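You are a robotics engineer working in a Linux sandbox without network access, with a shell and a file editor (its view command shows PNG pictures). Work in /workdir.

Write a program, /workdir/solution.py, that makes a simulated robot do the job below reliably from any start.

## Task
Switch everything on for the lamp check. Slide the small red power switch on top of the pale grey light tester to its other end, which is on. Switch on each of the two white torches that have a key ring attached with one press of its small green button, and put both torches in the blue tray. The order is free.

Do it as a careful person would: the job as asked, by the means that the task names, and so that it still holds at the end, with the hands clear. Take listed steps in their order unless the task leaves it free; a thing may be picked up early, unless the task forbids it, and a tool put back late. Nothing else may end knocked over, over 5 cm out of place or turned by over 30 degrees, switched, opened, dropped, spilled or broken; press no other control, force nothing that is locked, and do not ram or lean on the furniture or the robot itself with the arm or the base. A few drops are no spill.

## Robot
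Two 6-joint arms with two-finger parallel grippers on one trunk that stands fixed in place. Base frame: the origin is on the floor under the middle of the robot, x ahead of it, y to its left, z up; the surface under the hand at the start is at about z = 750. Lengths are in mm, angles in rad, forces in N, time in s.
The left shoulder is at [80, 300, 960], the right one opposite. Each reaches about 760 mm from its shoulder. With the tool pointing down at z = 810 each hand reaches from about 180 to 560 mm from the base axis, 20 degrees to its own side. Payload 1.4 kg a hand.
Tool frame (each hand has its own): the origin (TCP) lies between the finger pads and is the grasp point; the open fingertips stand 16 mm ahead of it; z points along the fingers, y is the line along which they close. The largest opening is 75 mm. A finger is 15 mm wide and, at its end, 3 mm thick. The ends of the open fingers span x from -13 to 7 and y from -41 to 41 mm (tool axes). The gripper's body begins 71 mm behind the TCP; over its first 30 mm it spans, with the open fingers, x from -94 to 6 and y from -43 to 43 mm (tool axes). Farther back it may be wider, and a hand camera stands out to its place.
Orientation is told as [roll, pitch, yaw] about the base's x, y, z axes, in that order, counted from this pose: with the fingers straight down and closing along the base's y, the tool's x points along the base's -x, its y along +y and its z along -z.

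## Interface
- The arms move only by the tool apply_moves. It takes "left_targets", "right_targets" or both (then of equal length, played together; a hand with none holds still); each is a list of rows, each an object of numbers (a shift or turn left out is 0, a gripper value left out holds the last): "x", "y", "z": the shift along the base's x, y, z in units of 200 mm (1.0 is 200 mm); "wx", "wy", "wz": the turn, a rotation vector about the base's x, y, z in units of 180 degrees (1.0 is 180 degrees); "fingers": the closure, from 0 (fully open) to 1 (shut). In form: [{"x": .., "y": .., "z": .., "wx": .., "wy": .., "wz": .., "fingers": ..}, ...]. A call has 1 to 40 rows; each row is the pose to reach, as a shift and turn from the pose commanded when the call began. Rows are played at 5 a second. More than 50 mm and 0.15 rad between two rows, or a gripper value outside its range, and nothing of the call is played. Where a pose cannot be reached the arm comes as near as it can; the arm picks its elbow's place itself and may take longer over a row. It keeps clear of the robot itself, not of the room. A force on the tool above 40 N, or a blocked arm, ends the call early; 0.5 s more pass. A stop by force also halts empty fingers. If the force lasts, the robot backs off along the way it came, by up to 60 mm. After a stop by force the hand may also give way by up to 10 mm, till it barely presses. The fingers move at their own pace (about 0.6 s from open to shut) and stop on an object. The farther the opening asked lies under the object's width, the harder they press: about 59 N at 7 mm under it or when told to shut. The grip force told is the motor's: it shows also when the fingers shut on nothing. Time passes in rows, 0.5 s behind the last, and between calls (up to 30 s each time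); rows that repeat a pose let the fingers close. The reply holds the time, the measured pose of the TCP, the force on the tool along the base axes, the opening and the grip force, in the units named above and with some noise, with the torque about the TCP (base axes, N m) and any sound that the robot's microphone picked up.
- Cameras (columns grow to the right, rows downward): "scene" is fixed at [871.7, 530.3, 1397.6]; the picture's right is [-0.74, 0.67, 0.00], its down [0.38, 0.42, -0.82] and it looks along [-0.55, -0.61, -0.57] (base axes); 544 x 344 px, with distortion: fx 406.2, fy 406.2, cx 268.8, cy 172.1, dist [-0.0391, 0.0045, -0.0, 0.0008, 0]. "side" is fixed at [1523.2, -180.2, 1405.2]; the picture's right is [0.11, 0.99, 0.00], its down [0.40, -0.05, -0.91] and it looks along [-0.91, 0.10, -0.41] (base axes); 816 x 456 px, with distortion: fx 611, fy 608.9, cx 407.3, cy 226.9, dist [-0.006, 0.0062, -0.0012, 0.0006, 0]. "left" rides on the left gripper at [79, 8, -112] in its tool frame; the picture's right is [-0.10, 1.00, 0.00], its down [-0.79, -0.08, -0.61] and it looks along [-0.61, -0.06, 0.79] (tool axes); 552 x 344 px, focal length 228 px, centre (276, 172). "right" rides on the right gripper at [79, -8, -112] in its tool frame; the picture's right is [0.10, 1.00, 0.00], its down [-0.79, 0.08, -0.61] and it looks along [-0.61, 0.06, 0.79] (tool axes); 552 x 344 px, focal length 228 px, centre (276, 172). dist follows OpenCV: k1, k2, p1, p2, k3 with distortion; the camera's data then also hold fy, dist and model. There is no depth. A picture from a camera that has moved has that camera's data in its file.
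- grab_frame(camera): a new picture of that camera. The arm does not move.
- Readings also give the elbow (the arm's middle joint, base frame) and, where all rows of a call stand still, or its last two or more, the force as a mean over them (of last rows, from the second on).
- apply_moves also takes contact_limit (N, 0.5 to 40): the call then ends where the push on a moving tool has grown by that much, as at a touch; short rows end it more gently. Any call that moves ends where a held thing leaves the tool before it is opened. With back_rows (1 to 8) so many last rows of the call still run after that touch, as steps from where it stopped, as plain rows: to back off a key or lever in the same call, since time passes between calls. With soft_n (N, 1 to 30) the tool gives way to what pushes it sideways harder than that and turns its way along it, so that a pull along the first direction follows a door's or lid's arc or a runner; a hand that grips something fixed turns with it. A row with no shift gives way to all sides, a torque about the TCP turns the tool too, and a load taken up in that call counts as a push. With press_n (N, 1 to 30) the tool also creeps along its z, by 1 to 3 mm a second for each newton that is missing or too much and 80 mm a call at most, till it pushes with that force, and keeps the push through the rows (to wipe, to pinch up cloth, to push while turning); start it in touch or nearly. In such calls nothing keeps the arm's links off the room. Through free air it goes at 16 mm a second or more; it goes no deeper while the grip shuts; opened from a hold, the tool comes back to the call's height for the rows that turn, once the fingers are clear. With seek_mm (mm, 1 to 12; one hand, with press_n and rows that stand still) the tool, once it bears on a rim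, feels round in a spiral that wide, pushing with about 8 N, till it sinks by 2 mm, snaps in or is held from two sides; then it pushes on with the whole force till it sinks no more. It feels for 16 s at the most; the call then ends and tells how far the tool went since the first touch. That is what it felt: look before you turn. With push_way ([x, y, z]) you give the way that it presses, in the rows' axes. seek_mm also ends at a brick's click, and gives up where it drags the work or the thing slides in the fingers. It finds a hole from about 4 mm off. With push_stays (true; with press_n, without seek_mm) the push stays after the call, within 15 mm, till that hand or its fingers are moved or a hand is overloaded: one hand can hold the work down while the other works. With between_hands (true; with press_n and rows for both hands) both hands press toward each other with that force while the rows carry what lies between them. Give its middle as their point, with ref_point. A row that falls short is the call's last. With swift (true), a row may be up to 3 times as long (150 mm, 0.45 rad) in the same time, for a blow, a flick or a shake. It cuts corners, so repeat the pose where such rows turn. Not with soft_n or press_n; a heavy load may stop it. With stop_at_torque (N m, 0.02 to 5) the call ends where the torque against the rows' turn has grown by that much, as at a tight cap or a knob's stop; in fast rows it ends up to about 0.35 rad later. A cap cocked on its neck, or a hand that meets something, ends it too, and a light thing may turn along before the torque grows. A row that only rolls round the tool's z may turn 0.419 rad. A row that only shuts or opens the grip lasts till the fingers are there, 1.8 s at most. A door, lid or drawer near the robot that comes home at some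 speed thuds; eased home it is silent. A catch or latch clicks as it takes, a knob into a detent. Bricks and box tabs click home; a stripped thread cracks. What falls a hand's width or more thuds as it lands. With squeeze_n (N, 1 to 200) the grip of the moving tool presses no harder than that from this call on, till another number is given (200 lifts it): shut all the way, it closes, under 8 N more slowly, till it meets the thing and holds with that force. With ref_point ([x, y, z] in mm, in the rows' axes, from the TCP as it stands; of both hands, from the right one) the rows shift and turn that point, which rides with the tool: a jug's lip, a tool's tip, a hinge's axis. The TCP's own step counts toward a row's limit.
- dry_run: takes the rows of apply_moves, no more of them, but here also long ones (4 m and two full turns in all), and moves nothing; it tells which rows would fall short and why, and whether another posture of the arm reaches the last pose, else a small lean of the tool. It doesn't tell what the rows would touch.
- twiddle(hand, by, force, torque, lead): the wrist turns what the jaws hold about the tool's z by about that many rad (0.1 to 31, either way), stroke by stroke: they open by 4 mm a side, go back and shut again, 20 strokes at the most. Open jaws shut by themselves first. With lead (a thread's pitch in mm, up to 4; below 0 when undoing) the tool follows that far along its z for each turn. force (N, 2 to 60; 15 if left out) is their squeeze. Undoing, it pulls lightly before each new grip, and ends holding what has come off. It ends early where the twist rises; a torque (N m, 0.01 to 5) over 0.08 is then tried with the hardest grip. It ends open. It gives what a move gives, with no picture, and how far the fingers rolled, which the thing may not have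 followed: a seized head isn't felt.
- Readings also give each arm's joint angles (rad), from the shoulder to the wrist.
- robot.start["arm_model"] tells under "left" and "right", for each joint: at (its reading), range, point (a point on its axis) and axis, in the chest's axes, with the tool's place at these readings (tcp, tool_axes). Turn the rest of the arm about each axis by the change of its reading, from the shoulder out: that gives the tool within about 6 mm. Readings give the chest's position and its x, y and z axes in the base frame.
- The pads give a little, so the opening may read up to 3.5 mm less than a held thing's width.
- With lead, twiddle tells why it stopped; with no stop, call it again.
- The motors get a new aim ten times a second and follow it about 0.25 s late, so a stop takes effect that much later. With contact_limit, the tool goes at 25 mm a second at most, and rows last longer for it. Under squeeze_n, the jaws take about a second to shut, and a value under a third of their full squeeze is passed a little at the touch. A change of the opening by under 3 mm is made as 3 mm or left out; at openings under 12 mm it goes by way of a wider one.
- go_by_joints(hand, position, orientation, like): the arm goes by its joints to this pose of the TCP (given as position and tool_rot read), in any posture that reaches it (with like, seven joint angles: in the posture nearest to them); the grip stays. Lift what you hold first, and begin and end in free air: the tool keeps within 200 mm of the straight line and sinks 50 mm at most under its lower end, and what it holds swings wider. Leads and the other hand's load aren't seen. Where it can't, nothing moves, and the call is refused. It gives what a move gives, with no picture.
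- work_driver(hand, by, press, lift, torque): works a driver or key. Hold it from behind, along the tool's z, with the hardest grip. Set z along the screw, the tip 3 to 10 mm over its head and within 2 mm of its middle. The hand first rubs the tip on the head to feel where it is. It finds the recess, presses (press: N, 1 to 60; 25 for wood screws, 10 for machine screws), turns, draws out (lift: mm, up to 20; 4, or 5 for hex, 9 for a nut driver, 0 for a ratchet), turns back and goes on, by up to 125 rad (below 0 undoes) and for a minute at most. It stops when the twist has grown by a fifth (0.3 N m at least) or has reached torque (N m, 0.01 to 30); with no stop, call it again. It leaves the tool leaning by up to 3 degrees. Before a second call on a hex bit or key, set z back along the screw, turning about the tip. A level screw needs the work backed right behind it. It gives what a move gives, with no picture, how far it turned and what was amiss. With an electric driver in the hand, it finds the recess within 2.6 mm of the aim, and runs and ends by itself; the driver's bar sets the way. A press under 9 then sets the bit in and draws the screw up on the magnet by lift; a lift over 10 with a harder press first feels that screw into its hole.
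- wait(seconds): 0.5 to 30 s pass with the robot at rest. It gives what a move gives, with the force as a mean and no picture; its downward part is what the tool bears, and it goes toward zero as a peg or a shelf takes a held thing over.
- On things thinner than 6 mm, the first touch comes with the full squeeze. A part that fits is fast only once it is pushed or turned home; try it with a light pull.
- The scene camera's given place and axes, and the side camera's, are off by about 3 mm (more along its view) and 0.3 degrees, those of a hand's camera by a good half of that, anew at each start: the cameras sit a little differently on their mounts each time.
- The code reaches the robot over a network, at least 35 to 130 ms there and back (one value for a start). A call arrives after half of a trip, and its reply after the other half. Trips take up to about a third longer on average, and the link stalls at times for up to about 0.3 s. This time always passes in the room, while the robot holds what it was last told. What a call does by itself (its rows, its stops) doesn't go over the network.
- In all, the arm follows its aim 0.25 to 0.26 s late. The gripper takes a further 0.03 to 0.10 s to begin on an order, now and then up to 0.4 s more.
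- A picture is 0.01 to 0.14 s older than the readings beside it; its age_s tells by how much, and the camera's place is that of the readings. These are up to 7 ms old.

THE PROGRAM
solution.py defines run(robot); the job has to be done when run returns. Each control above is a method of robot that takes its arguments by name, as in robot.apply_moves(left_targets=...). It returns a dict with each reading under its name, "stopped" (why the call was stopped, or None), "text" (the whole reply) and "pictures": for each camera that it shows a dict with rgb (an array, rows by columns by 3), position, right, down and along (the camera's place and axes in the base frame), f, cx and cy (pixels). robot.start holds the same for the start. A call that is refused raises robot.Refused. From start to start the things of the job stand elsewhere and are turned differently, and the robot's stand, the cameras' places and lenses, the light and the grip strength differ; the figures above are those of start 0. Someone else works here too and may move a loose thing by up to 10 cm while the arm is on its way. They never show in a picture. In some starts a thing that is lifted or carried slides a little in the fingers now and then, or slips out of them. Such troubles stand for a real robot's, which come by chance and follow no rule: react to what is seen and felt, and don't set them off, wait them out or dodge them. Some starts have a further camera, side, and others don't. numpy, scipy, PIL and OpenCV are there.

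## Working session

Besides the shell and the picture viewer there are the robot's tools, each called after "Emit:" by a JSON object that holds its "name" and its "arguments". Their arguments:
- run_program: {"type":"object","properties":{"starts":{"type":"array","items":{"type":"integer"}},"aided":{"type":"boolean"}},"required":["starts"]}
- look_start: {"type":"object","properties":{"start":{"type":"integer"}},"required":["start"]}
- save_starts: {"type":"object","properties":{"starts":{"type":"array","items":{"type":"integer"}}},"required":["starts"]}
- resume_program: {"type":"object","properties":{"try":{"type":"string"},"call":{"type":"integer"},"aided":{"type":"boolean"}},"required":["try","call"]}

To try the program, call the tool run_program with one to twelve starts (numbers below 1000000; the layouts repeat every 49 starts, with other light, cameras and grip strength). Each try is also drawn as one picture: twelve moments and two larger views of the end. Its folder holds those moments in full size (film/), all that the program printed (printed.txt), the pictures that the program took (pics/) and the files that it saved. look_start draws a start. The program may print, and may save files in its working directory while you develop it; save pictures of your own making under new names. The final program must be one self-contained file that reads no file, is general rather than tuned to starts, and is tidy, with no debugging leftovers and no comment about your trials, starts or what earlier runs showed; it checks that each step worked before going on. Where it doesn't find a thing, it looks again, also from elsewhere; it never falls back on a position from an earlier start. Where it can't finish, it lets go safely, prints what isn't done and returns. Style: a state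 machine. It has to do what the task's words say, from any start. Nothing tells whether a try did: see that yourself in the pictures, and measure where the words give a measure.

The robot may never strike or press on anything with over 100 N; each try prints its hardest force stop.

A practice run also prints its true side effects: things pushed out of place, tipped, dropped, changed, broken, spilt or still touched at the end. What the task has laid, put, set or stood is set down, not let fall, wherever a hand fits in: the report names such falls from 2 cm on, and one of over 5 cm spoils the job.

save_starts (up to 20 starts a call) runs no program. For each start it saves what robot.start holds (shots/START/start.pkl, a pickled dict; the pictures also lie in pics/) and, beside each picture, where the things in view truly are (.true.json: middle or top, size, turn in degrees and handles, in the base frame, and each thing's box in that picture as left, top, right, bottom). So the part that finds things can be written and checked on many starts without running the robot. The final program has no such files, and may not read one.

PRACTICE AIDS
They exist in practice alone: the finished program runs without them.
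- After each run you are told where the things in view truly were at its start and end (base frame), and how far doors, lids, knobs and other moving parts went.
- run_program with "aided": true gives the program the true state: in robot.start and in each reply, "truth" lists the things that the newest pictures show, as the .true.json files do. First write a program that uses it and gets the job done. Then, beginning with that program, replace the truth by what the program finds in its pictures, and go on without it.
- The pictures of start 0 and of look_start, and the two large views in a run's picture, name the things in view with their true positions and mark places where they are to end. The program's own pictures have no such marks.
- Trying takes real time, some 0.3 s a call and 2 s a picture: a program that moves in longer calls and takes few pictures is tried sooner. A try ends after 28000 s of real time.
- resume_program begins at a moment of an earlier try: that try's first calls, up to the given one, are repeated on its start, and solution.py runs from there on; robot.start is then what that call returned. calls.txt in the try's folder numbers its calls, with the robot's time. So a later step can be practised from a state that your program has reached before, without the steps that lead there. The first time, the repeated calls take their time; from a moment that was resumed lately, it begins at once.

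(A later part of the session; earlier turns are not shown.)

```bash
cd /workdir && wc -l src/*.py && cat src/10_core.py src/20_bench.py
```

```text
  195 src/10_core.py
  115 src/20_bench.py
   77 src/30_hand.py
  282 src/40_things.py
  144 src/50_terrain.py
  197 src/60_arm.py
  133 src/70_plan.py
  355 src/80_job.py
 1498 total
import contextlib
import copy
import math

import cv2
import numpy as np
from scipy.ndimage import maximum_filter1d
from scipy.optimize import least_squares
from scipy.spatial.transform import Rotation

# ---------------------------------------------------------------- geometry (mm, rad)

BENCH_Z = 750.0
UP = np.array([0.0, 0.0, 1.0])
TOOL_DOWN = np.diag([-1.0, 1.0, -1.0])
SIDE = {"left": 1, "right": -1}
rad = math.radians


def euler(order, *angles):
    """Rotation matrices from angles, which may be arrays."""
    angles = np.stack(np.broadcast_arrays(*angles), -1)
    matrices = Rotation.from_euler(order, angles.reshape(-1, len(order))).as_matrix()
    return matrices.reshape(angles.shape[:-1] + (3, 3))


def rot_z(a):
    return euler("z", a)


def tool_axes(yaw, pitch=0.0, roll=0.0):
    """Fingers down, camera behind; pitch leans the fingers forward, roll to the left."""
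    return euler("ZXY", yaw, roll, -pitch) @ TOOL_DOWN


def to_rotvec(R):
    return Rotation.from_matrix(R).as_rotvec()


def from_rotvec(v):
    return Rotation.from_rotvec(v).as_matrix()


def turned(R, v):
    return (R @ np.asarray(v, float)[..., None])[..., 0]


def norm(v):
    return np.linalg.norm(v, axis=-1)


def dot(a, b):
    return (a * b).sum(-1)


def wrap(a):
    return (a + math.pi) % (2 * math.pi) - math.pi


def heading(a):
    return np.stack([np.cos(a), np.sin(a), np.zeros_like(a)], -1)


def combinations(*values):
    """One flat array per list of values, which together run through all their combinations."""
    return [a.ravel() for a in np.meshgrid(*values, indexing="ij")]


def polyline(corners, spacing):
    corners = np.asarray(corners, float)
    pieces = [np.linspace(a, b, math.ceil(norm(b - a) / spacing), endpoint=False)
              for a, b in zip(corners, corners[1:])]
    return np.vstack(pieces + [corners[-1:]])


def plane_grid(x0, y0, rows, cols, step, z):
    xs, ys = np.meshgrid(x0 + step * np.arange(rows), y0 + step * np.arange(cols), indexing="ij")
    return np.stack([xs, ys, np.full_like(xs, z, float)], -1)


def blur(a, sigma):
    return cv2.GaussianBlur(np.asarray(a, np.float32), (0, 0), sigma)


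def grow(mask, pixels):
    disc = cv2.getStructuringElement(cv2.MORPH_ELLIPSE, (2 * pixels + 1,) * 2)
    return cv2.dilate(mask.astype(np.uint8), disc) > 0


def sample(image, uv):
    """Values of an image at an array (a, b, 2) of pixel positions."""
    uv = uv.astype(np.float32)
    return cv2.remap(image, uv[..., 0], uv[..., 1], cv2.INTER_LINEAR)


# ---------------------------------------------------------------- arm kinematics

UPPER_ARM, FOREARM, ELBOW_BEND, WRIST, HAND, HAND_OFFSET = 264.0, 252.3, 0.240, 73.9, 166.5, 44.0
JOINT_LOW = np.array([-1.9, -0.5, 0.55, -1.3, -1.25, -1.88])
JOINT_HIGH = np.array([1.9, 1.85, 2.75, 1.36, 1.25, 1.88])


def shoulder(hand):
    return np.array([60.0, 300.0 * SIDE[hand], 960.0])


def inverse(hand, p, R):
    """Joint angles for tool poses; for one out of reach, those of the nearest pose."""
    w = p - HAND * R[..., 2] - HAND_OFFSET * R[..., 0] - shoulder(hand)
    azimuth = np.arctan2(w[..., 1], w[..., 0])
    out, across = heading(azimuth), heading(azimuth + math.pi / 2)
    pitch = np.arctan2(dot(R[..., 2], out), R[..., 2, 2]) % (2 * math.pi)
    r, z = dot(w, out) - 20 - WRIST * np.sin(pitch), w[..., 2] - WRIST * np.cos(pitch)
    c = np.clip((r * r + z * z - UPPER_ARM ** 2 - FOREARM ** 2) / (2 * UPPER_ARM * FOREARM), -1, 0.97)
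    elbow = np.arccos(c)
    lift = np.arctan2(r, z) - np.arctan2(FOREARM * np.sin(elbow), UPPER_ARM + FOREARM * c)
    lean = np.arcsin(np.clip(dot(R[..., 2], across), -1, 1))
    roll = np.arctan2(dot(R[..., 0], across), dot(R[..., 1], across))
    return np.stack([azimuth, lift, elbow + ELBOW_BEND, pitch - lift - elbow - ELBOW_BEND, lean, roll], -1)


def forward(hand, q):
    azimuth, lift, elbow, wrist, lean, roll = np.moveaxis(q, -1, 0)
    links = (UPPER_ARM, lift), (FOREARM, lift + elbow - ELBOW_BEND), (WRIST, lift + elbow + wrist)
    r, z = 20 + sum(n * np.sin(a) for n, a in links), sum(n * np.cos(a) for n, a in links)
    R = euler("ZYX", azimuth, lift + elbow + wrist, -lean) @ rot_z(roll)
    p = shoulder(hand) + r[..., None] * heading(azimuth) + z[..., None] * UP
    return p + HAND * R[..., 2] + HAND_OFFSET * R[..., 0], R


def joint_margin(hand, p, R):
    """How far poses are inside the joint ranges (rad); negative outside."""
    q = inverse(hand, p, R)
    return np.minimum(q - JOINT_LOW, JOINT_HIGH - q).min(-1)


# ---------------------------------------------------------------- cameras

class View:
    """A picture with its camera; `hidden` marks the pixels that the own gripper covers."""

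    def __init__(self, picture):
        self.rgb = np.asarray(picture["rgb"])
        self.c = np.array(picture["position"], float)
        axes = np.array([picture["right"], picture["down"], picture["along"]], float).T
        self.R = Rotation.from_matrix(axes).as_matrix()
        self.f = np.array([picture["f"], picture.get("fy", picture["f"])], float)
        self.centre = np.array([picture["cx"], picture["cy"]], float) - 0.5
        self.dist = np.array(picture.get("dist", [0.0] * 5), float)
        self.hidden = np.zeros(self.rgb.shape[:2], bool)
        self.features = {}

    def feature(self, colour):
        if colour not in self.features:
            self.features[colour] = blur(colour(self), 0.6)
        return self.features[colour]

    def placed(self, c, R):
        view = copy.copy(self)
        view.c, view.R = c, R
        return view

    def project(self, points):
        q = (np.asarray(points, float) - self.c) @ self.R
        depth = np.maximum(q[..., 2], 1.0)
        x, y = q[..., 0] / depth, q[..., 1] / depth
        if self.dist.any():
            k1, k2, p1, p2, k3 = self.dist
            r = np.minimum(x * x + y * y, 2.0)
            x, y = x * k + 2 * p1 * x * y + p2 * (r + 2 * x * x), y * k + p1 * (r + 2 * y * y) + 2 * p2 * x * y
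        return np.stack([x, y], -1) * self.f + self.centre

    def on_plane(self, uv, z):
        """The points at height z that these pixels show."""
        n = (np.asarray(uv, float) - self.centre) / self.f
        if self.dist.any():
            n = cv2.undistortPoints(n.reshape(-1, 1, 2), np.eye(3), self.dist).reshape(n.shape)
        ray = np.concatenate([n, np.ones(n.shape[:-1] + (1,))], -1) @ self.R.T
        return self.c + ray * ((z - self.c[2]) / np.minimum(ray[..., 2:], -1e-3))

    def shows(self, uv, border=1):
        """Whether pixels lie in the picture and clear of the gripper."""
        rows, cols = self.hidden.shape
        u, v = uv[..., 0], uv[..., 1]
        inside = (u >= border) & (u <= cols - 1 - border) & (v >= border) & (v <= rows - 1 - border)
        return inside & ~self.hidden[np.clip(v, 0, rows - 1).round().astype(int),
                                     np.clip(u, 0, cols - 1).round().astype(int)]

    def pixel_size(self, points):
        """Millimetres of a level surface per pixel at these points."""
        d = np.asarray(points, float) - self.c
        return np.sqrt(np.maximum(d @ self.R[:, 2], 1) ** 3 / np.maximum(-d[..., 2], 1)) / self.f[0]


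# ---------------------------------------------------------------- camera pose from the bench's print

class BenchMap:
    """A top view of the print on the bench, built from the pictures of this run.

    The joint readings place a hand camera only roughly; matching its picture with
    this map gives its true pose.
    """

    STEP = 1.5

    def __init__(self):
        self.grid = plane_grid(60, -660, 540, 880, self.STEP, BENCH_Z)
        self.total = np.zeros(self.grid.shape[:2], np.float32)
        self.weight = np.zeros_like(self.total)

    def _window(self, view):
        """The part of the map that a view can show sharply."""
        reach = 2.2 * (view.c[2] - BENCH_Z)
        middle = view.c[:2] + 0.6 * reach * view.R[:2, 2]
        lo = np.maximum((middle - reach - self.grid[0, 0, :2]) / self.STEP, 0).astype(int)
        hi = np.maximum((middle + reach - self.grid[0, 0, :2]) / self.STEP, 1).astype(int)
        return slice(lo[0], hi[0]), slice(lo[1], hi[1])

    def _flatten(self, view, grid):
        """The print's contrast on the grid, and where it is seen."""
        rgb = blur(view.rgb, 0.5)
        r, g, b = np.moveaxis(rgb, -1, 0)
        things = (rgb.min(2) > 165) | (b > 1.6 * r + 15) | (g > 1.2 * np.maximum(r, b) + 5) | (r > 2 * g + 10)
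        uv = view.project(grid)
        ray = grid - view.c
        seen = view.shows(uv) & (sample(grow(things, 2).astype(np.float32), uv) < 0.01)
        seen &= -ray[..., 2] > 0.33 * np.linalg.norm(ray, axis=-1)
        ink = sample((r - b) / (rgb.mean(2) + 40), uv)
        wide = 15 / self.STEP
        return (ink - blur(ink * seen, wide) / (blur(seen, wide) + 1e-3)) * seen, seen

    def add(self, view):
        window = self._window(view)
        ink, seen = self._flatten(view, self.grid[window])
        weight = seen / (view.pixel_size(self.grid[window]) ** 2 + 2)
        # Things off the bench's plane would blur the map: a view counts where it agrees with it.
        old, new = blur(self.total[window] / (self.weight[window] + 1e-6), 1.5), blur(ink, 1.5)
        agreement = blur(old * new, 8) / np.sqrt(blur(old * old, 8) * blur(new * new, 8) + 1e-8)
        weight *= np.where(self.weight[window] > 0, np.clip(agreement / 0.4 - 1, 0.15, 1) ** 2, 1)
        self.total[window] += weight * ink
        self.weight[window] += weight

    def _matches(self, view, half, radius, sigma):
        """Pairs of bench points: where the view puts a patch, and where the map has it."""
        window = self._window(view)
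        grid, known = self.grid[window], self.weight[window] > 0
        ink, seen = self._flatten(view, grid)
        ink = blur(ink, sigma / self.STEP)
        reference = blur(self.total[window] / (self.weight[window] + 1e-6), sigma / self.STEP)
        h, r = int(half / self.STEP), math.ceil(radius / self.STEP)
        offsets = np.arange(-h, h)
        here, there = [], []
        for i in range(h + r, ink.shape[0] - h - r, h):
            for j in range(h + r, ink.shape[1] - h - r, h):
                box = slice(i - h, i + h), slice(j - h, j + h)
                patch = ink[box]
                if seen[box].mean() < 0.65 or known[box].mean() < 0.6 or patch.std() < 0.008:
                    continue
                fit = cv2.matchTemplate(reference[i - h - r:i + h + r, j - h - r:j + h + r], patch,
                                        cv2.TM_CCOEFF_NORMED)
                _, best, _, (b, a) = cv2.minMaxLoc(fit)
                if best < 0.5 or min(a, b) == 0 or max(a, b) == 2 * r:
                    continue
                shift = [k - r + 0.5 * (lo - hi) / (lo + hi - 2 * best - 1e-9)
                         for k, lo, hi in ((a, fit[a - 1, b], fit[a + 1, b]), (b, fit[a, b - 1], fit[a, b + 1]))]
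                energy = patch * patch / (patch * patch).sum()
                middle = grid[i, j] + self.STEP * np.array([energy.sum(1) @ offsets, energy.sum(0) @ offsets, 0])
                here.append(middle)
                there.append(middle + self.STEP * np.array(shift + [0]))
        return np.array(here), np.array(there)

    def locate(self, view, spread=(8.0, 0.06), search=36):
        """The view at its true pose, or None. spread: the given pose's error (mm, rad)."""
        start, x = view, np.zeros(6)
        scale = np.repeat(spread, 3)
        rng = np.random.default_rng(0)

        def pose(x):
            return start.c + x[:3] * scale[:3], from_rotvec(x[3:] * scale[3:]) @ start.R

        for half, radius, sigma, tolerance in ((36, search, 3.0, 4.0), (27, 9, 2.0, 2.0), (21, 4, 1.5, 1.5)):
            here, there = self._matches(view, half, radius, sigma)
            if len(here) < 8:
                return None
            rays = (here - view.c) @ view.R
            size = np.maximum(view.pixel_size(here), 1)[:, None] ** 0.5

            def misses(x):
                c, R = pose(x)
                d = rays @ R.T
                return (c + d * ((BENCH_Z - c[2]) / np.minimum(d[:, 2:], -1)) - there)[:, :2] / size

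            if radius == search:
                e0 = misses(x)
                J = np.stack([(misses(x + 0.1 * e) - e0) / 0.1 for e in np.eye(6)], -1)
                picks = rng.integers(len(here), size=(400, 4))
                A, y = J[picks].reshape(400, 8, 6), e0[picks].reshape(400, 8, 1)
                trials = -np.linalg.solve(A.swapaxes(1, 2) @ A + np.eye(6), A.swapaxes(1, 2) @ y)[..., 0]
                errors = np.linalg.norm(e0 + np.einsum("nij,tj->tni", J, trials), axis=-1)
                x = trials[np.argmax((errors < tolerance).sum(1) - 0.1 * (trials ** 2).sum(1))]
            x = least_squares(lambda x: np.r_[misses(x).ravel(), 0.3 * x], x, loss="cauchy",
                              f_scale=tolerance / 2).x
            view = start.placed(*pose(x))
        good = np.linalg.norm(misses(x), axis=1) < 1.0
        if good.sum() < max(15, 0.45 * len(good)) or np.linalg.eigvalsh(np.cov(here[good, :2].T))[0] < 20 ** 2:
            return None
        return view
```

```bash
cd /workdir && cat src/60_arm.py src/70_plan.py
```

```text
# ---------------------------------------------------------------- the arms

HOVER = 55.0


class Trouble(Exception):
    """A step did not work."""


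class Arm:
    """One arm with its camera. Poses given to it and told by it are true poses."""

    FRICTION = np.array([2.0, 8.0, 3.0, 1.5, 1.5, 3.0]) * 1e-3
    STIFFNESS = np.array([80.0, 80.0, 80.0, 10.0, 10.0, 10.0]) * 1e3
    FLEX = 0.22

    def __init__(self, robot, hand, bench):
        self.robot, self.hand, self.bench = robot, hand, bench
        self.mount = Mount(hand)
        self.reply = robot.start
        self.aim = self.reading()
        self.shift, self.twist = np.zeros(3), np.eye(3)
        self.home = self.reading()
        self.clicks = 0

    def reading(self):
        roll, pitch, yaw = self.reply[self.hand + "_tool_rot"]
        return np.array(self.reply[self.hand + "_position"], float), euler("ZYX", yaw, pitch, roll) @ TOOL_DOWN

    def pose(self):
        p, R = self.reading()
        return p + self.shift, self.twist @ R

    def as_read(self, p, R):
        return np.asarray(p, float) - self.shift, self.twist.T @ R

    def opening(self):
        return self.reply[self.hand + "_width"]

    def view_of(self, picture):
        if self.opening() > FULL_OPENING - 0.5 and len(self.mount.evidence) < 8:
            self.mount.learn(View(picture))
        return self.mount.view(picture, *self.pose(), self.opening())

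    def trust(self, view):
        """Takes a located view as the hand's true pose."""
        (p, R), (read_p, read_R) = self.mount.tool_pose(view), self.reading()
        self.shift, self.twist = p - read_p, R @ read_R.T

    def look(self):
        """A new picture; `located` tells whether the bench's print confirmed its pose."""
        view = self.view_of(self.robot.grab_frame(camera=self.hand)["pictures"][self.hand])
        located = self.bench.locate(view, (6.0, 0.03), 24) or self.bench.locate(view, (10.0, 0.08), 48)
        if located:
            view = located
            self.trust(view)
            self.bench.add(view)
        view.located = bool(located)
        return view

    def ease(self, p, R):
        """The joints' margin at poses and on the way down to them, up to a comfortable one."""
        p, R = self.as_read(p, R)
        margin = np.minimum(joint_margin(self.hand, p, R), joint_margin(self.hand, p + HOVER * UP, R))
        return np.where(p[..., 1] * SIDE[self.hand] > -150, np.minimum(margin, 0.3), -1.0)

    def play(self, aims, opening=None, **options):
        """Plays a list of aims, which are poses as read."""
        while aims:
            p0, R0 = self.aim
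            rows = []
            for p, R in aims[:40]:
                turn = to_rotvec(R @ R0.T)
                if rows and norm(turn) > 2.0:
                    break
                row = dict(zip(("x", "y", "z", "wx", "wy", "wz"), np.r_[(p - p0) / 200, turn / math.pi].tolist()))
                if opening is not None:
                    row["fingers"] = float(np.clip(1 - opening / FULL_OPENING, 0, 1))
                rows.append(row)
            self.reply = self.robot.apply_moves(**{self.hand + "_targets": rows}, **options)
            self.clicks += "click" in self.reply["text"]
            if self.reply["stopped"]:
                self.aim = self.reading()
                raise Trouble(f"the {self.hand} arm was stopped: {self.reply['stopped']}")
            self.aim, aims = aims[len(rows) - 1], aims[len(rows):]

    def rows_through(self, aims, step, hold=2):
        """Short enough steps from the present aim through these ones."""
        rows = [self.aim]
        for p, R in aims:
            p0, R0 = rows[-1]
            turn = to_rotvec(R @ R0.T)
            n = max(1, math.ceil(norm(p - p0) / step), math.ceil(norm(turn) / 0.12))
            rows += [(p0 + (p - p0) * i / n, from_rotvec(turn * i / n) @ R0) for i in range(1, n + 1)]
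        return rows[1:] + rows[-1:] * hold

    def within_reach(self, p, R):
        return forward(self.hand, np.clip(inverse(self.hand, p, R), JOINT_LOW - 0.06, JOINT_HIGH + 0.03))

    def line(self, p, R, step=15, **options):
        self.play(self.rows_through([self.within_reach(*self.as_read(p, R))], step), **options)

    def rise(self, height, **options):
        p, R = self.pose()
        self.line(p + height * UP, R, **options)

    def travel(self, p, R, terrain, points, gap, step=35, low=False, **options):
        """Goes to a pose, or as far above it as keeps the points `gap` over the terrain all the way.

        With `low` it goes no higher than that either.
        """
        q0, q1 = inverse(self.hand, *self.aim), inverse(self.hand, *self.as_read(p, R))
        P, A = forward(self.hand, np.linspace(q0, q1, 9))
        turn = norm(to_rotvec(A[1:] @ np.swapaxes(A[:-1], 1, 2))).max()
        count = math.ceil(8 * max(norm(np.diff(P, axis=0)).max() / (0.7 * step), turn / 0.11, 0.1))
        P, A = forward(self.hand, np.linspace(q0, q1, count + 1))
        heights = P[:, 2] + gap - terrain.clearance(P + self.shift, self.twist @ A, points, 18)
        heights = maximum_filter1d(heights if low else np.maximum(heights, P[:, 2]), 3)
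        index = np.arange(count + 1)
        P[:, 2] = (heights - 0.6 * step * np.abs(index[:, None] - index)).max(1)
        aims = list(zip(*self.within_reach(P, A)))
        self.play(self.rows_through(aims[:1] + aims, step), **options)

    def settle(self, p, R, tolerance=0.6, tries=5):
        """Works the joints' friction out of the last millimetres, then lets them rest."""
        goal = self.as_read(p, R)
        wanted = inverse(self.hand, *goal)
        for _ in range(tries):
            now = self.reading()
            if norm(now[0] - goal[0]) < tolerance and norm(to_rotvec(now[1] @ goal[1].T)) < 0.02:
                break
            q, aimed = inverse(self.hand, *now), inverse(self.hand, *self.aim)
            way = np.sign(wanted - q)
            slack = np.maximum(self.FRICTION - (aimed - q) * way, 0) * (np.abs(wanted - q) > 0.0015)
            lead = np.clip(aimed - q + slack * way, -0.03, 0.03)
            self.play(self.rows_through([forward(self.hand, wanted + lead)], 10))
        self.rest()

    def rest(self):
        self.play(self.rows_through([self.reading()], 8, hold=1))

    def bear(self, pose, force):
        """Leads the aim so far that the soft joints, held at this pose as read, press with this force."""
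        q = inverse(self.hand, *pose)
        levers = (forward(self.hand, q + 1e-4 * np.eye(6))[0] - forward(self.hand, q)[0]) / 1e-4
        self.play(self.rows_through([forward(self.hand, q + levers @ force / self.STIFFNESS)], 6, hold=1))
        print('   bear', np.round(force, 1), (self.reading()[0] - pose[0]).round(1), np.degrees(to_rotvec(self.reading()[1] @ pose[1].T)).round(1), 'lead', (self.aim[0] - self.reading()[0]).round(0), self.reply[self.hand + '_ft_force'], self.opening()) #DEV

    def push(self, way, distance, most, weight):
        """Bears down with `weight` and pushes along a level way, by this distance or with up to `most` N."""
        p, R = self.reading()
        self.bear((p, R), -weight * UP)
        start, force, gone = self.reading()[0], 5.0, 0.0
        while gone - self.FLEX * force < distance and force < most:
            self.bear((p + gone * way, R), force * way - weight * UP)
            step = (self.reading()[0] - start) @ way - gone
            gone, force = gone + step, force + 1.5 * (step < 1.5)
            print('   gone', round(gone, 1), round(gone - self.FLEX * force, 1)) #DEV
        for load in (4 * way - weight / 2 * UP, 2.5 * way):
            self.bear((p + (gone - self.FLEX * force / 2) * way, R), load)
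        self.rest()

    def grip(self, opening, force=200, hold=3):
        self.play([self.aim] * hold, opening, squeeze_n=force)


def chart_bench(robot, arms, bench):
    """Starts the bench's map and gives the fixed cameras' views at their refined poses.

    At the start the hands are where they are read, which gives the map its scale and place.
    """
    pictures = robot.start["pictures"]
    fixed = {name: View(pictures[name]) for name in ("scene", "side") if name in pictures}
    rough = BenchMap()
    for i, view in enumerate(fixed.values()):
        rough.add((i and rough.locate(view, (4.0, 0.007), 30)) or view)
    anchors = []
    for arm in arms:
        view = rough.locate(arm.view_of(pictures[arm.hand]), (10.0, 0.08), 48)
        if view:
            anchors.append((arm, view, *arm.mount.tool_pose(view)))
    turn = np.eye(3)
    if len(anchors) == 2:
        seen, read = anchors[0][2] - anchors[1][2], arms[0].reading()[0] - arms[1].reading()[0]
        turn = rot_z(math.atan2(read[1], read[0]) - math.atan2(seen[1], seen[0]))
    for arm, view, p, R in anchors:
        view = view.placed(arm.reading()[0] + turn @ (view.c - p), turn @ view.R)
        arm.trust(view)
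        bench.add(view)
    for name, view in fixed.items():
        located = bench.locate(view, (3.0, 0.005), 24)
        print('chart',name,len(anchors),located and ((located.c-view.c).round(1),np.degrees(to_rotvec(located.R@view.R.T)).round(2))) #DEV
        fixed[name] = located or view
        bench.add(fixed[name])
    return fixed


# ---------------------------------------------------------------- choosing how to take and where to put

PAD = np.array([-4.0, 0.0, 7.0])
LINE_OF_SIGHT = polyline([[79, 0, -112], [25, 0, -15]], 6)
NO_WAY = -9.0


class Holds:
    """Tool poses in a thing's frame, each with its opening and with a cost for being less sure."""

    def __init__(self, p, R, opening, cost):
        self.p, self.R = p, R
        self.opening, self.cost = np.broadcast_to(opening, p.shape[:-1]), np.broadcast_to(cost, p.shape[:-1])

    def __getitem__(self, index):
        return Holds(self.p[index], self.R[index], self.opening[index], self.cost[index])

    def at(self, spots):
        """The tool poses for things at these spots (x, y, z, yaw)."""
        Z = rot_z(spots[..., 3])
        return spots[..., :3] + turned(Z, self.p), Z @ self.R

    def on(self, thing):
        return self.at(np.r_[thing.p, thing.yaw])


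def pinches(middle, opening, floor, skews=(0,), rolls=(0, -10, 10, -18, 18, -25, 25)):
    """Holds across a thing's x axis with the pads at `middle` and the fingertips just over `floor`."""
    way, skew, pitch, roll = np.radians(combinations([0, 180], skews, [-15, 0, 10, 20, 27, 33, 38], rolls))
    R = tool_axes(way + skew, pitch, roll)
    opening = opening + 16 * np.abs(skew) - 14 * np.abs(roll)
    p = middle - turned(R, PAD)
    lowest = p[:, 2] + (R[:, 2] @ gripper_points(0).T).min(1) - opening / 2 * np.abs(R[:, 2, 1])
    p[:, 2] += np.maximum(floor * (1 - 1.8 * np.abs(roll)) - lowest, 0)
    return Holds(p, R, opening, 0.1 * np.abs(pitch - 0.1) + 0.5 * np.abs(roll) + 0.4 * np.abs(skew))


def grasps(side):
    """Holds on the torch's body. A skewed one turns the finger on the button's side away from the button."""
    return pinches([-12, 0, TORCH_AXIS], 50, 3.5, skews=-side * np.array([0, 15, 30]))


def presses(side):
    """Holds at which closing the fingers pushes the button in, with the torch's other flank as the backing."""
    pitch = np.radians([0, 8, 15])
    p = np.stack([8.7 - 11 * np.tan(pitch), np.full(3, 1.0 * side), np.full(3, 24.0)], -1)
    return Holds(p, tool_axes(rad(8) * side, pitch), 48.0, 0.3 * pitch)


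PLAIN_GRASPS = pinches([-12, 0, TORCH_AXIS], 50, 3.5, rolls=[0])
SLIDER_GRASPS = pinches([0, 0, 5], 34, 2.2, rolls=(0, -10, 10))


class Planner:
    """Rates holds and spots for one thing by the joints' margin and the room round the hand."""

    def __init__(self, scene, arms, failed, thing):
        self.scene, self.arms, self.failed = scene, arms, failed
        self.solid, self.cluttered = scene.terrain(thing, clutter=False), scene.terrain(thing)

    def rate(self, arm, holds, spots, load=np.zeros((0, 3)), bonus=0.0, most=200):
        """A score for each pairing of holds and spots; the room is worked out for the best ones only."""
        p, R = holds.at(spots)
        ease = arm.ease(p, R)
        score = np.where(ease > 0.01, ease - holds.cost + bonus, NO_WAY).ravel()
        order = np.argsort(-score)
        score[order[most:]] = NO_WAY
        openings = np.broadcast_to(holds.opening, ease.shape).ravel()
        best = order[:most][score[order[:most]] > NO_WAY]
        for opening in np.unique(openings[best]):
            some = best[openings[best] == opening]
            pose = p.reshape(-1, 3)[some], R.reshape(-1, 3, 3)[some], np.vstack([gripper_points(opening), load])
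            score[some] -= 0.12 * (self.cluttered.clearance(*pose, 3) < -3)
            score[some] -= sum(0.08 * (self.solid.clearance(*pose, margin) < -3) for margin in (9, 15))
            score[some[self.solid.clearance(*pose, 3) < -3]] = NO_WAY
        return score.reshape(ease.shape)

    def ranked(self, holds, spot):
        """The usable (score, arm, hold) at a spot, best first. A blocked view and a past failure count against one."""
        p, R = holds.at(spot)
        blind = self.solid.clearance(p, R, LINE_OF_SIGHT, 6) < 0
        options = []
        for arm in self.arms:
            scores = self.rate(arm, holds, spot)
            failures = sum((R * axes).sum((1, 2)) > 2.75 for hand, axes in self.failed if hand is arm)
            options += [(score, arm, holds[i]) for i, score in enumerate(scores - 0.4 * blind - 0.15 * failures)
                        if scores[i] > NO_WAY]
        return sorted(options, key=lambda option: -option[0])


class TorchPlanner(Planner):
    """Finds a torch's next step: a press, a move to the tray, or a move to a better spot on the bench."""

    def __init__(self, scene, arms, failed, torch):
        super().__init__(scene, arms, failed, torch)
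        self.torch = torch
        self.slots, ring_room = scene.slots()
        self.slot_bonus = 0.6 + 0.004 * np.minimum(ring_room, 12)
        self.stations, room = scene.stations(torch)
        worth = np.max([self.onward(arm) for arm in arms], 0)
        if not torch.lit:
            worth = np.minimum(worth, np.max([self.reach(arm, presses(torch.side)).max(1) for arm in arms], 0))
        way = norm(self.stations[:, :3] - torch.pose.p)
        self.station_bonus = np.where(worth > 0.02, 1.5 * worth, -1) + 0.005 * np.minimum(room, 90) - 0.0002 * way - 0.9

    def reach(self, arm, holds):
        return arm.ease(*holds.at(self.stations[:, None])) - holds.cost

    def onward(self, arm):
        """For each station, how easily this arm takes a torch from there to the tray."""
        into_tray = [self.rate(arm, PLAIN_GRASPS[i], self.slots, most=100).max() for i in range(len(PLAIN_GRASPS.p))]
        return np.minimum(self.reach(arm, PLAIN_GRASPS), np.where(np.array(into_tray) > NO_WAY, 0.3, NO_WAY)).max(1, initial=NO_WAY)

    def destination(self, arm, hold):
        """The best (score, spot) for the torch, held like this."""
        load = (self.torch.pose.shape.coarse[::2, ::2].reshape(-1, 3) - hold.p) @ hold.R
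        choices = [(self.stations, self.station_bonus)] + ([(self.slots, self.slot_bonus)] if self.torch.lit else [])
        spots, bonus = (np.concatenate(parts) for parts in zip(*choices))
        scores = self.rate(arm, hold, spots, load, bonus, most=120)
        return (scores.max(), spots[scores.argmax()]) if len(spots) else (NO_WAY, None)

    def press(self):
        options = [] if self.torch.lit or in_tray(self.torch.pose, self.scene.tray) else \
            self.ranked(presses(self.torch.side), self.torch.spot())
        return options[0][1:] if options and options[0][0] > -0.05 else None

    def grasp(self):
        options = self.ranked(grasps(self.torch.side), self.torch.spot())
        options = [option for arm in self.arms for option in [o for o in options if o[1] is arm][:14]]
        totals = [score + self.destination(arm, hold)[0] for score, arm, hold in options]
        return options[np.argmax(totals)][1:] if options and max(totals) > NO_WAY / 2 else None
```

```bash
cd /workdir && cat src/80_job.py
```

```text
# ---------------------------------------------------------------- the job

# Places to look from, for the left hand and mirrored for the right: x, y, z, yaw and pitch in degrees.
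LOOKOUTS = [[(375, 120, 915, -15, 4), (505, 130, 910, -15, 14)],
            [(340, 260, 900, 0, 0), (480, 290, 915, 0, 12), (450, 60, 900, -35, 12)],
            [(330, 60, 900, -60, 5), (440, 190, 900, 35, 8), (560, 120, 880, -20, 22)]]
TORCH_SQUEEZE, SLIDER_SQUEEZE = 22, 45
# Opening and squeeze for the first press and for further ones if that did not switch.
PRESS_STROKES = [(27.8, 6), (27.3, 6.5), (26.8, 7.5), (26.0, 9)]
NEARLY_SHUT, RING_HANG = 35.0, 35.0
MOST_TROUBLES, MOST_STATES = 10, 200


def glow(arm, view):
    """How much a lit torch between the fingers brightens their inner faces; about 1 for an unlit one."""
    light, view = view.rgb.astype(np.float32).mean(2), view.placed(arm.mount.c, arm.mount.R)

    def brightness(x, z):
        patch = plane_grid(x - 3, z - 3, 7, 7, 1, arm.opening() / 2)[..., [0, 2, 1]]
        return sum(np.median(sample(light, view.project(patch * [1, sign, 1]))) for sign in (-1, 1))

    return brightness(1, -14) / max(brightness(-22, -28), 1)


class Job:
    """A state machine: each state is a method that does one step, checks it and returns the next state."""

    def __init__(self, robot):
        self.robot, self.bench = robot, BenchMap()
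        self.arms = [Arm(robot, hand, self.bench) for hand in SIDE]
        self.fixed = chart_bench(robot, self.arms, self.bench)
        self.scene = Scene([self.bench.locate(arm.view_of(robot.start["pictures"][arm.hand])) for arm in self.arms]
                           + list(self.fixed.values()), self.bench)
        self.arm = self.torch = self.hold = self.spot = self.lifted_at = self.slider_on = None
        self.switched = self.confirmed = False
        self.failed, self.troubles, self.pushes = [], 0, 0

    def run(self):
        state = self.survey
        for _ in range(MOST_STATES):
            try:
                print(f'[{max(a.reply["time"] for a in self.arms):.0f}]', state.__name__) #DEV
                state = state()
            except (Trouble, self.robot.Refused) as trouble:
                print("Trouble:", trouble)
                self.troubles += 1
                state = self.recover if self.troubles <= 2 * MOST_TROUBLES else None
            if state is None:
                break
        print("Not done: " + "; ".join(self.undone()) if self.undone() else "Done.")

    def undone(self):
        torches = self.scene.torches
        counts = (("not found", 2 - len(torches)), ("not switched on", sum(not torch.lit for torch in torches)),
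                  ("not in the tray", sum(not in_tray(torch.pose, self.scene.tray) for torch in torches)))
        return ["the tester is not switched on"] * (not self.switched) + \
            [f"{count} of the torches {fault}" for fault, count in counts if count]

    # ------------------------------------------------------------ helpers

    def go(self, arm, p, R):
        """Takes an empty hand to a pose, or above it, after the other one has left the work area."""
        if arm is not self.arm:
            self.park()
        self.arm = arm
        arm.travel(p, R, self.scene.terrain(), gripper_points(FULL_OPENING), 40)
        if arm.opening() < FULL_OPENING - 2:
            arm.grip(FULL_OPENING)

    def park(self):
        if self.arm:
            self.go(self.arm, *self.arm.home)
        self.arm = None

    def holding(self):
        return self.arm.opening() > 20

    def back_off(self, distance=30):
        p, R = self.arm.pose()
        self.arm.line(p - distance * R[:, 2], R, step=8)

    def sight(self, torch, view, search=0):
        """Updates a torch's pose from a picture."""
        pose = relocate(torch.pose, self.scene.masked(view), search)
        if not pose:
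            raise Trouble("the torch is not where it was")
        print('   sight', pose.p.round(1), round(math.degrees(wrap(pose.yaw)), 1), 'fit', round(pose.fit, 2), 'contrast', round(pose.contrast(view)[0], 2), 'ring', round(ring_evidence(pose, view), 2), 'slot', round(slot_evidence(pose, view), 2), 'glow', round(glow(self.arm, view), 2), view.located, len(self.robot.log) - 1) #DEV
        torch.pose = pose

    def align(self, target, refresh, tolerance):
        """Brings the hand down into its hold on a thing, which `refresh` finds anew in each picture."""
        arm, hold = self.arm, self.hold
        p, R = hold.on(target)
        arm.line(p - 28 * R[:, 2], R, opening=hold.opening, squeeze_n=200)
        arm.settle(p - 28 * R[:, 2], R, 2.0, 2)
        target = refresh(arm.look())
        if norm(hold.on(target)[0] - p) > 4:
            p, R = hold.on(target)
            arm.settle(p - 28 * R[:, 2], R, 2.0, 2)
        for _ in range(5):
            arm.settle(*hold.on(target))
            view = arm.look()
            target = refresh(view)
            miss = target.local(arm.pose()[0]) - hold.p
            print('   miss', miss.round(1), np.degrees(to_rotvec(arm.pose()[1] @ hold.on(target)[1].T)).round(1)) #DEV
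            if (np.abs(miss) < tolerance).all() and norm(to_rotvec(arm.pose()[1] @ hold.on(target)[1].T)) < 0.08:
                return view
        raise Trouble("the hand did not get into its place")

    def refresh_torch(self, view):
        self.sight(self.torch, view)
        return self.torch.pose

    # ------------------------------------------------------------ states

    def survey(self):
        """Looks over the bench, from further places if something is missing; older pictures are dropped."""
        earlier, known = [], self.scene.torches
        for lookouts in LOOKOUTS + LOOKOUTS[:1]:
            views = []
            for arm in sorted(self.arms, key=lambda arm: arm is not self.arm):
                side = SIDE[arm.hand]
                poses = [(np.array([x, y * side, z], float), tool_axes(rad(yaw * side), rad(pitch)))
                         for x, y, z, yaw, pitch in lookouts]
                for p, R in poses + self.tray_lookout(arm):
                    self.go(arm, p, R)
                    views.append(arm.look())
            self.park()
            views = [view for view in views if view.located]
            fixed = [View(self.robot.grab_frame(camera=name)["pictures"][name]).placed(view.c, view.R)
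                     for name, view in self.fixed.items()]
            self.scene = Scene(earlier + views + fixed, self.bench, known)
            self.robot.note('survey', earlier + views + fixed) #DEV
            if self.scene.tester and self.scene.tray and len(self.scene.torches) == 2:
                break
            earlier = views
        print('   ', [(t.p.round(1), round(math.degrees(wrap(t.yaw)), 1)) for t in [self.scene.tester, self.scene.tray] + [t.pose for t in self.scene.torches] if t], [t.lit for t in self.scene.torches]) #DEV
        self.confirmed = True
        return self.choose

    def tray_lookout(self, arm):
        """A pose that looks down into the tray, if it is on this arm's side."""
        tray = self.scene.tray
        if tray is None or (tray.p[1] > 0) != (arm.hand == "left"):
            return []
        way = tray.p - shoulder(arm.hand)
        yaw = math.atan2(way[1], way[0])
        return [(tray.p - 30 * heading(yaw) + 150 * UP, tool_axes(yaw, rad(6)))]

    def choose(self):
        if not self.switched and self.scene.tester and self.pushes < 6:
            return self.slide
        waiting = [torch for torch in self.scene.torches if not (torch.lit and in_tray(torch.pose, self.scene.tray))]
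        waiting.sort(key=lambda torch: (not torch.lit, torch is not self.torch, norm(torch.pose.p[:2])))
        for torch in waiting:
            planner = TorchPlanner(self.scene, self.arms, self.failed, torch)
            for plan, state in ((planner.press, self.press), (planner.grasp, self.pick)):
                step = plan()
                if step:
                    self.torch, self.confirmed = torch, False
                    return self.approach(*step, state)
        return self.finish if self.confirmed else self.survey

    def approach(self, arm, hold, state):
        """Hovers over the torch and checks that it lies as the plan assumed."""
        torch, expected, self.hold = self.torch, self.torch.pose, hold
        p, R = hold.on(expected)
        print('   plan', state.__name__, arm.hand, Rotation.from_matrix(hold.R @ TOOL_DOWN).as_euler('ZXY', degrees=True).round() * [1, 1, -1], 'ease', arm.ease(p, R).round(2)) #DEV
        self.go(arm, p - 28 * R[:, 2] + 30 * UP, R)
        view = arm.look()
        self.sight(torch, view, search=30)
        if slot_evidence(torch.pose, view) * torch.side < -0.1:
            torch.turn_over()
            return self.choose
        moved = norm(torch.pose.p - expected.p) > 6 or abs(wrap(torch.pose.yaw - expected.yaw)) > 0.15
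        return self.choose if moved or arm.ease(*hold.on(torch.pose)) < 0 else state

    def slide(self):
        """Pinches the tester's switch and pushes it to its far end."""
        scene = self.scene
        self.pushes += 1
        self.confirmed = False
        options = Planner(scene, self.arms, self.failed, scene.tester).ranked(
            SLIDER_GRASPS, np.r_[scene.tester.place(SLIDER_OFF + [SLIDER_TRAVEL / 2, 0, 0]), scene.tester.yaw])
        if not options:
            raise Trouble("the tester's switch is out of reach")
        _, arm, self.hold = options[0]

        def refresh(view):
            tester = scene.tester.track([view], (16, 9, 5, 2))
            slider = tester.fit > 0.35 and find_slider(tester, view)
            print('   tester', tester.p.round(1), round(math.degrees(tester.yaw), 1), round(tester.fit, 2), slider and (slider.p.round(1), round(slider.travel, 1), round(slider.fit, 2)), view.located, len(self.robot.log) - 1) #DEV
            if not slider:
                raise Trouble("the tester is not where it was")
            scene.tester = tester
            return slider

        def inspect():
            p, R = self.hold.on(Thing(SLIDER, scene.tester.place(SLIDER_OFF), scene.tester.yaw))
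            self.go(arm, p + HOVER * UP, R)
            return refresh(arm.look())

        slider = inspect()
        if self.slider_on is None:
            self.slider_on = SLIDER_TRAVEL + np.clip(slider.travel, -1.5, 1.5)
        remaining = self.slider_on - slider.travel
        if remaining > 0.6:
            self.align(slider, refresh, [2.5, 4, 1.6])
            arm.grip(0, SLIDER_SQUEEZE, hold=6)
            if not 6 < arm.opening() < 15:
                raise Trouble("the fingers missed the tester's switch")
            weight = min(14 + 3 * self.pushes, 23)
            arm.push(heading(slider.yaw), remaining + 0.4 * self.pushes, weight, weight)
            arm.grip(self.hold.opening)
            self.back_off()
            remaining = self.slider_on - inspect().travel
        self.switched = remaining <= 0.6
        return self.choose

    def press(self):
        """Presses the torch's button once and checks by its glow that it is lit."""
        arm, torch = self.arm, self.torch
        before = glow(arm, self.align(torch.pose, self.refresh_torch, [1.9, 2.0, 2.0]))
        torch.lit = before > (1.9 if torch.strokes else 2.3)
        if not torch.lit:
            opening, squeeze = PRESS_STROKES[min(torch.strokes, len(PRESS_STROKES) - 1)]
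            torch.strokes += 1
            # Even a stroke that ends early may have switched, so the glow decides.
            with contextlib.suppress(Trouble):
                arm.grip(opening, squeeze, hold=8)
            print('   pressed', arm.opening(), arm.reply[arm.hand + '_finger_force']) #DEV
            arm.grip(self.hold.opening, hold=4)
            view = arm.look()
            torch.lit = glow(arm, view) > 1.4 * before
            self.sight(torch, view, search=15)
        self.back_off()
        if not torch.lit and torch.strokes > 6:
            raise Trouble("the torch does not light")
        return self.choose

    def pick(self):
        arm, torch, hold = self.arm, self.torch, self.hold
        self.align(torch.pose, self.refresh_torch, [3.5, 4.0, 2.0])
        arm.clicks = 0
        tilt = abs(hold.R[2, 1])
        if tilt > 0.25:
            # The lower finger of a tilted hand rises as it closes, which makes room to reach deeper.
            arm.grip(NEARLY_SHUT, TORCH_SQUEEZE)
            p, R = hold.on(torch.pose)
            arm.settle(p - tilt * (hold.opening - NEARLY_SHUT) / 2 * UP, R, tries=2)
        arm.grip(0, TORCH_SQUEEZE, hold=6)
        print('   gripped', arm.opening(), arm.reply[arm.hand + '_finger_force']) #DEV
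        if not 24 < arm.opening() < hold.opening - 4:
            raise Trouble("the fingers did not close on the torch")
        self.gauge(torch.pose, arm.look())
        self.lifted_at = arm.pose()
        return self.carry

    def gauge(self, expected, view):
        """Measures how the torch sits in the hand."""
        held = relocate(expected, self.scene.masked(view)) or expected
        print('   gauge', expected.local(held.p).round(1), round(math.degrees(held.yaw - expected.yaw), 1), round(held.fit, 2), view.located, len(self.robot.log) - 1) #DEV
        p, R = self.arm.pose()
        self.hold = Holds(held.local(p), rot_z(-held.yaw) @ R, self.hold.opening, 0.0)

    def carry(self):
        """Carries the torch low over the bench to its next spot; a tray that has moved is followed."""
        arm, torch, scene = self.arm, self.torch, self.scene
        score, spot = TorchPlanner(scene, self.arms, self.failed, torch).destination(arm, self.hold)
        if score <= NO_WAY:
            raise Trouble("there is no place for the torch")
        print('   to', spot[:3].round(1), round(math.degrees(wrap(spot[3]))), round(score, 2)) #DEV
        self.spot = Thing(torch.pose.shape, spot[:3], spot[3])
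        p, R = self.hold.on(self.spot)
        if in_tray(self.spot, scene.tray):
            self.move_load(p, R, over=scene.tray.place(TRAY.rings) + RING_HANG * UP)
            view = arm.look()
            tray = relocate(scene.tray, view, 110)
            print('   tray', tray and (tray.p.round(1), round(math.degrees(wrap(tray.yaw)), 1), round(tray.fit, 2), np.round(tray.contrast(view), 2)), arm.pose()[0].round(), view.located, len(self.robot.log) - 1) #DEV
            if not tray:
                raise Trouble("the tray is not where it was")
            if scene.move_tray(tray) > 6:
                return self.carry
        else:
            # Coming in head first lets the key ring trail behind rather than end up under the torch.
            self.move_load(p - 45 * heading(self.spot.yaw), R)
        self.move_load(p, R)
        view = arm.look()
        p, R = arm.pose()
        axes = R @ self.hold.R.T
        self.gauge(Thing(torch.pose.shape, p - axes @ self.hold.p, math.atan2(axes[1, 0], axes[0, 0])), view)
        return self.set_down

    def move_load(self, p, R, over=None):
        """Takes the held torch to just above a pose, keeping higher than the area that `over` spans."""
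        arm, hold, terrain = self.arm, self.hold, self.scene.terrain(self.torch)
        if over is not None:
            terrain.set_level(over)
        load = (self.torch.pose.shape.coarse.reshape(-1, 3) - hold.p) @ hold.R
        arm.travel(p, R, terrain, np.vstack([gripper_points(32), load]), 14, step=20, low=True)
        if not self.holding():
            raise Trouble("the torch slipped out")

    def lower_and_release(self, p, R):
        arm = self.arm
        arm.settle(np.r_[p[:2], arm.pose()[0][2]], R, 2.0, 3)
        arm.settle(p - UP, R, tries=1)
        for _ in range(2):
            if arm.pose()[0][2] > p[2] + 1:
                arm.settle(np.r_[arm.pose()[0][:2], p[2] - 1], R, tries=1)
        print('   lowered', (arm.pose()[0] - p).round(1), arm.opening()) #DEV
        arm.grip(self.hold.opening, hold=4)
        self.lifted_at = None
        if arm.clicks:
            self.torch.lit = False

    def set_down(self):
        arm, torch = self.arm, self.torch
        self.lower_and_release(*self.hold.on(self.spot))
        torch.pose = self.spot
        self.back_off(28)
        arm.rise(30)
        self.sight(torch, arm.look(), search=30)
        return self.choose

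    def recover(self):
        """Gets the hand clear, with a torch still in it laid down first."""
        arm = self.arm
        if arm:
            self.failed.append((arm, (self.lifted_at or arm.pose())[1]))
            if self.lifted_at:
                self.put_back()
            arm.grip(max(arm.opening(), 50))
            arm.rise(40)
        return self.survey if self.troubles < MOST_TROUBLES else self.finish

    def put_back(self):
        """Lays the torch, if it is still held, back where it was lifted, or failing that where the hand is."""
        arm, (p, R), self.lifted_at = self.arm, self.lifted_at, None
        for _ in range(2):
            with contextlib.suppress(Trouble):
                arm.grip(0, TORCH_SQUEEZE, hold=6)
                if self.holding():
                    self.move_load(p, R)
                    self.lower_and_release(p, R)
                break
            p = np.r_[arm.pose()[0][:2], p[2]]
        self.torch.pose.p[:2] = arm.pose()[0][:2]

    def finish(self):
        self.park()


def run(robot):
    Job(robot).run()
```

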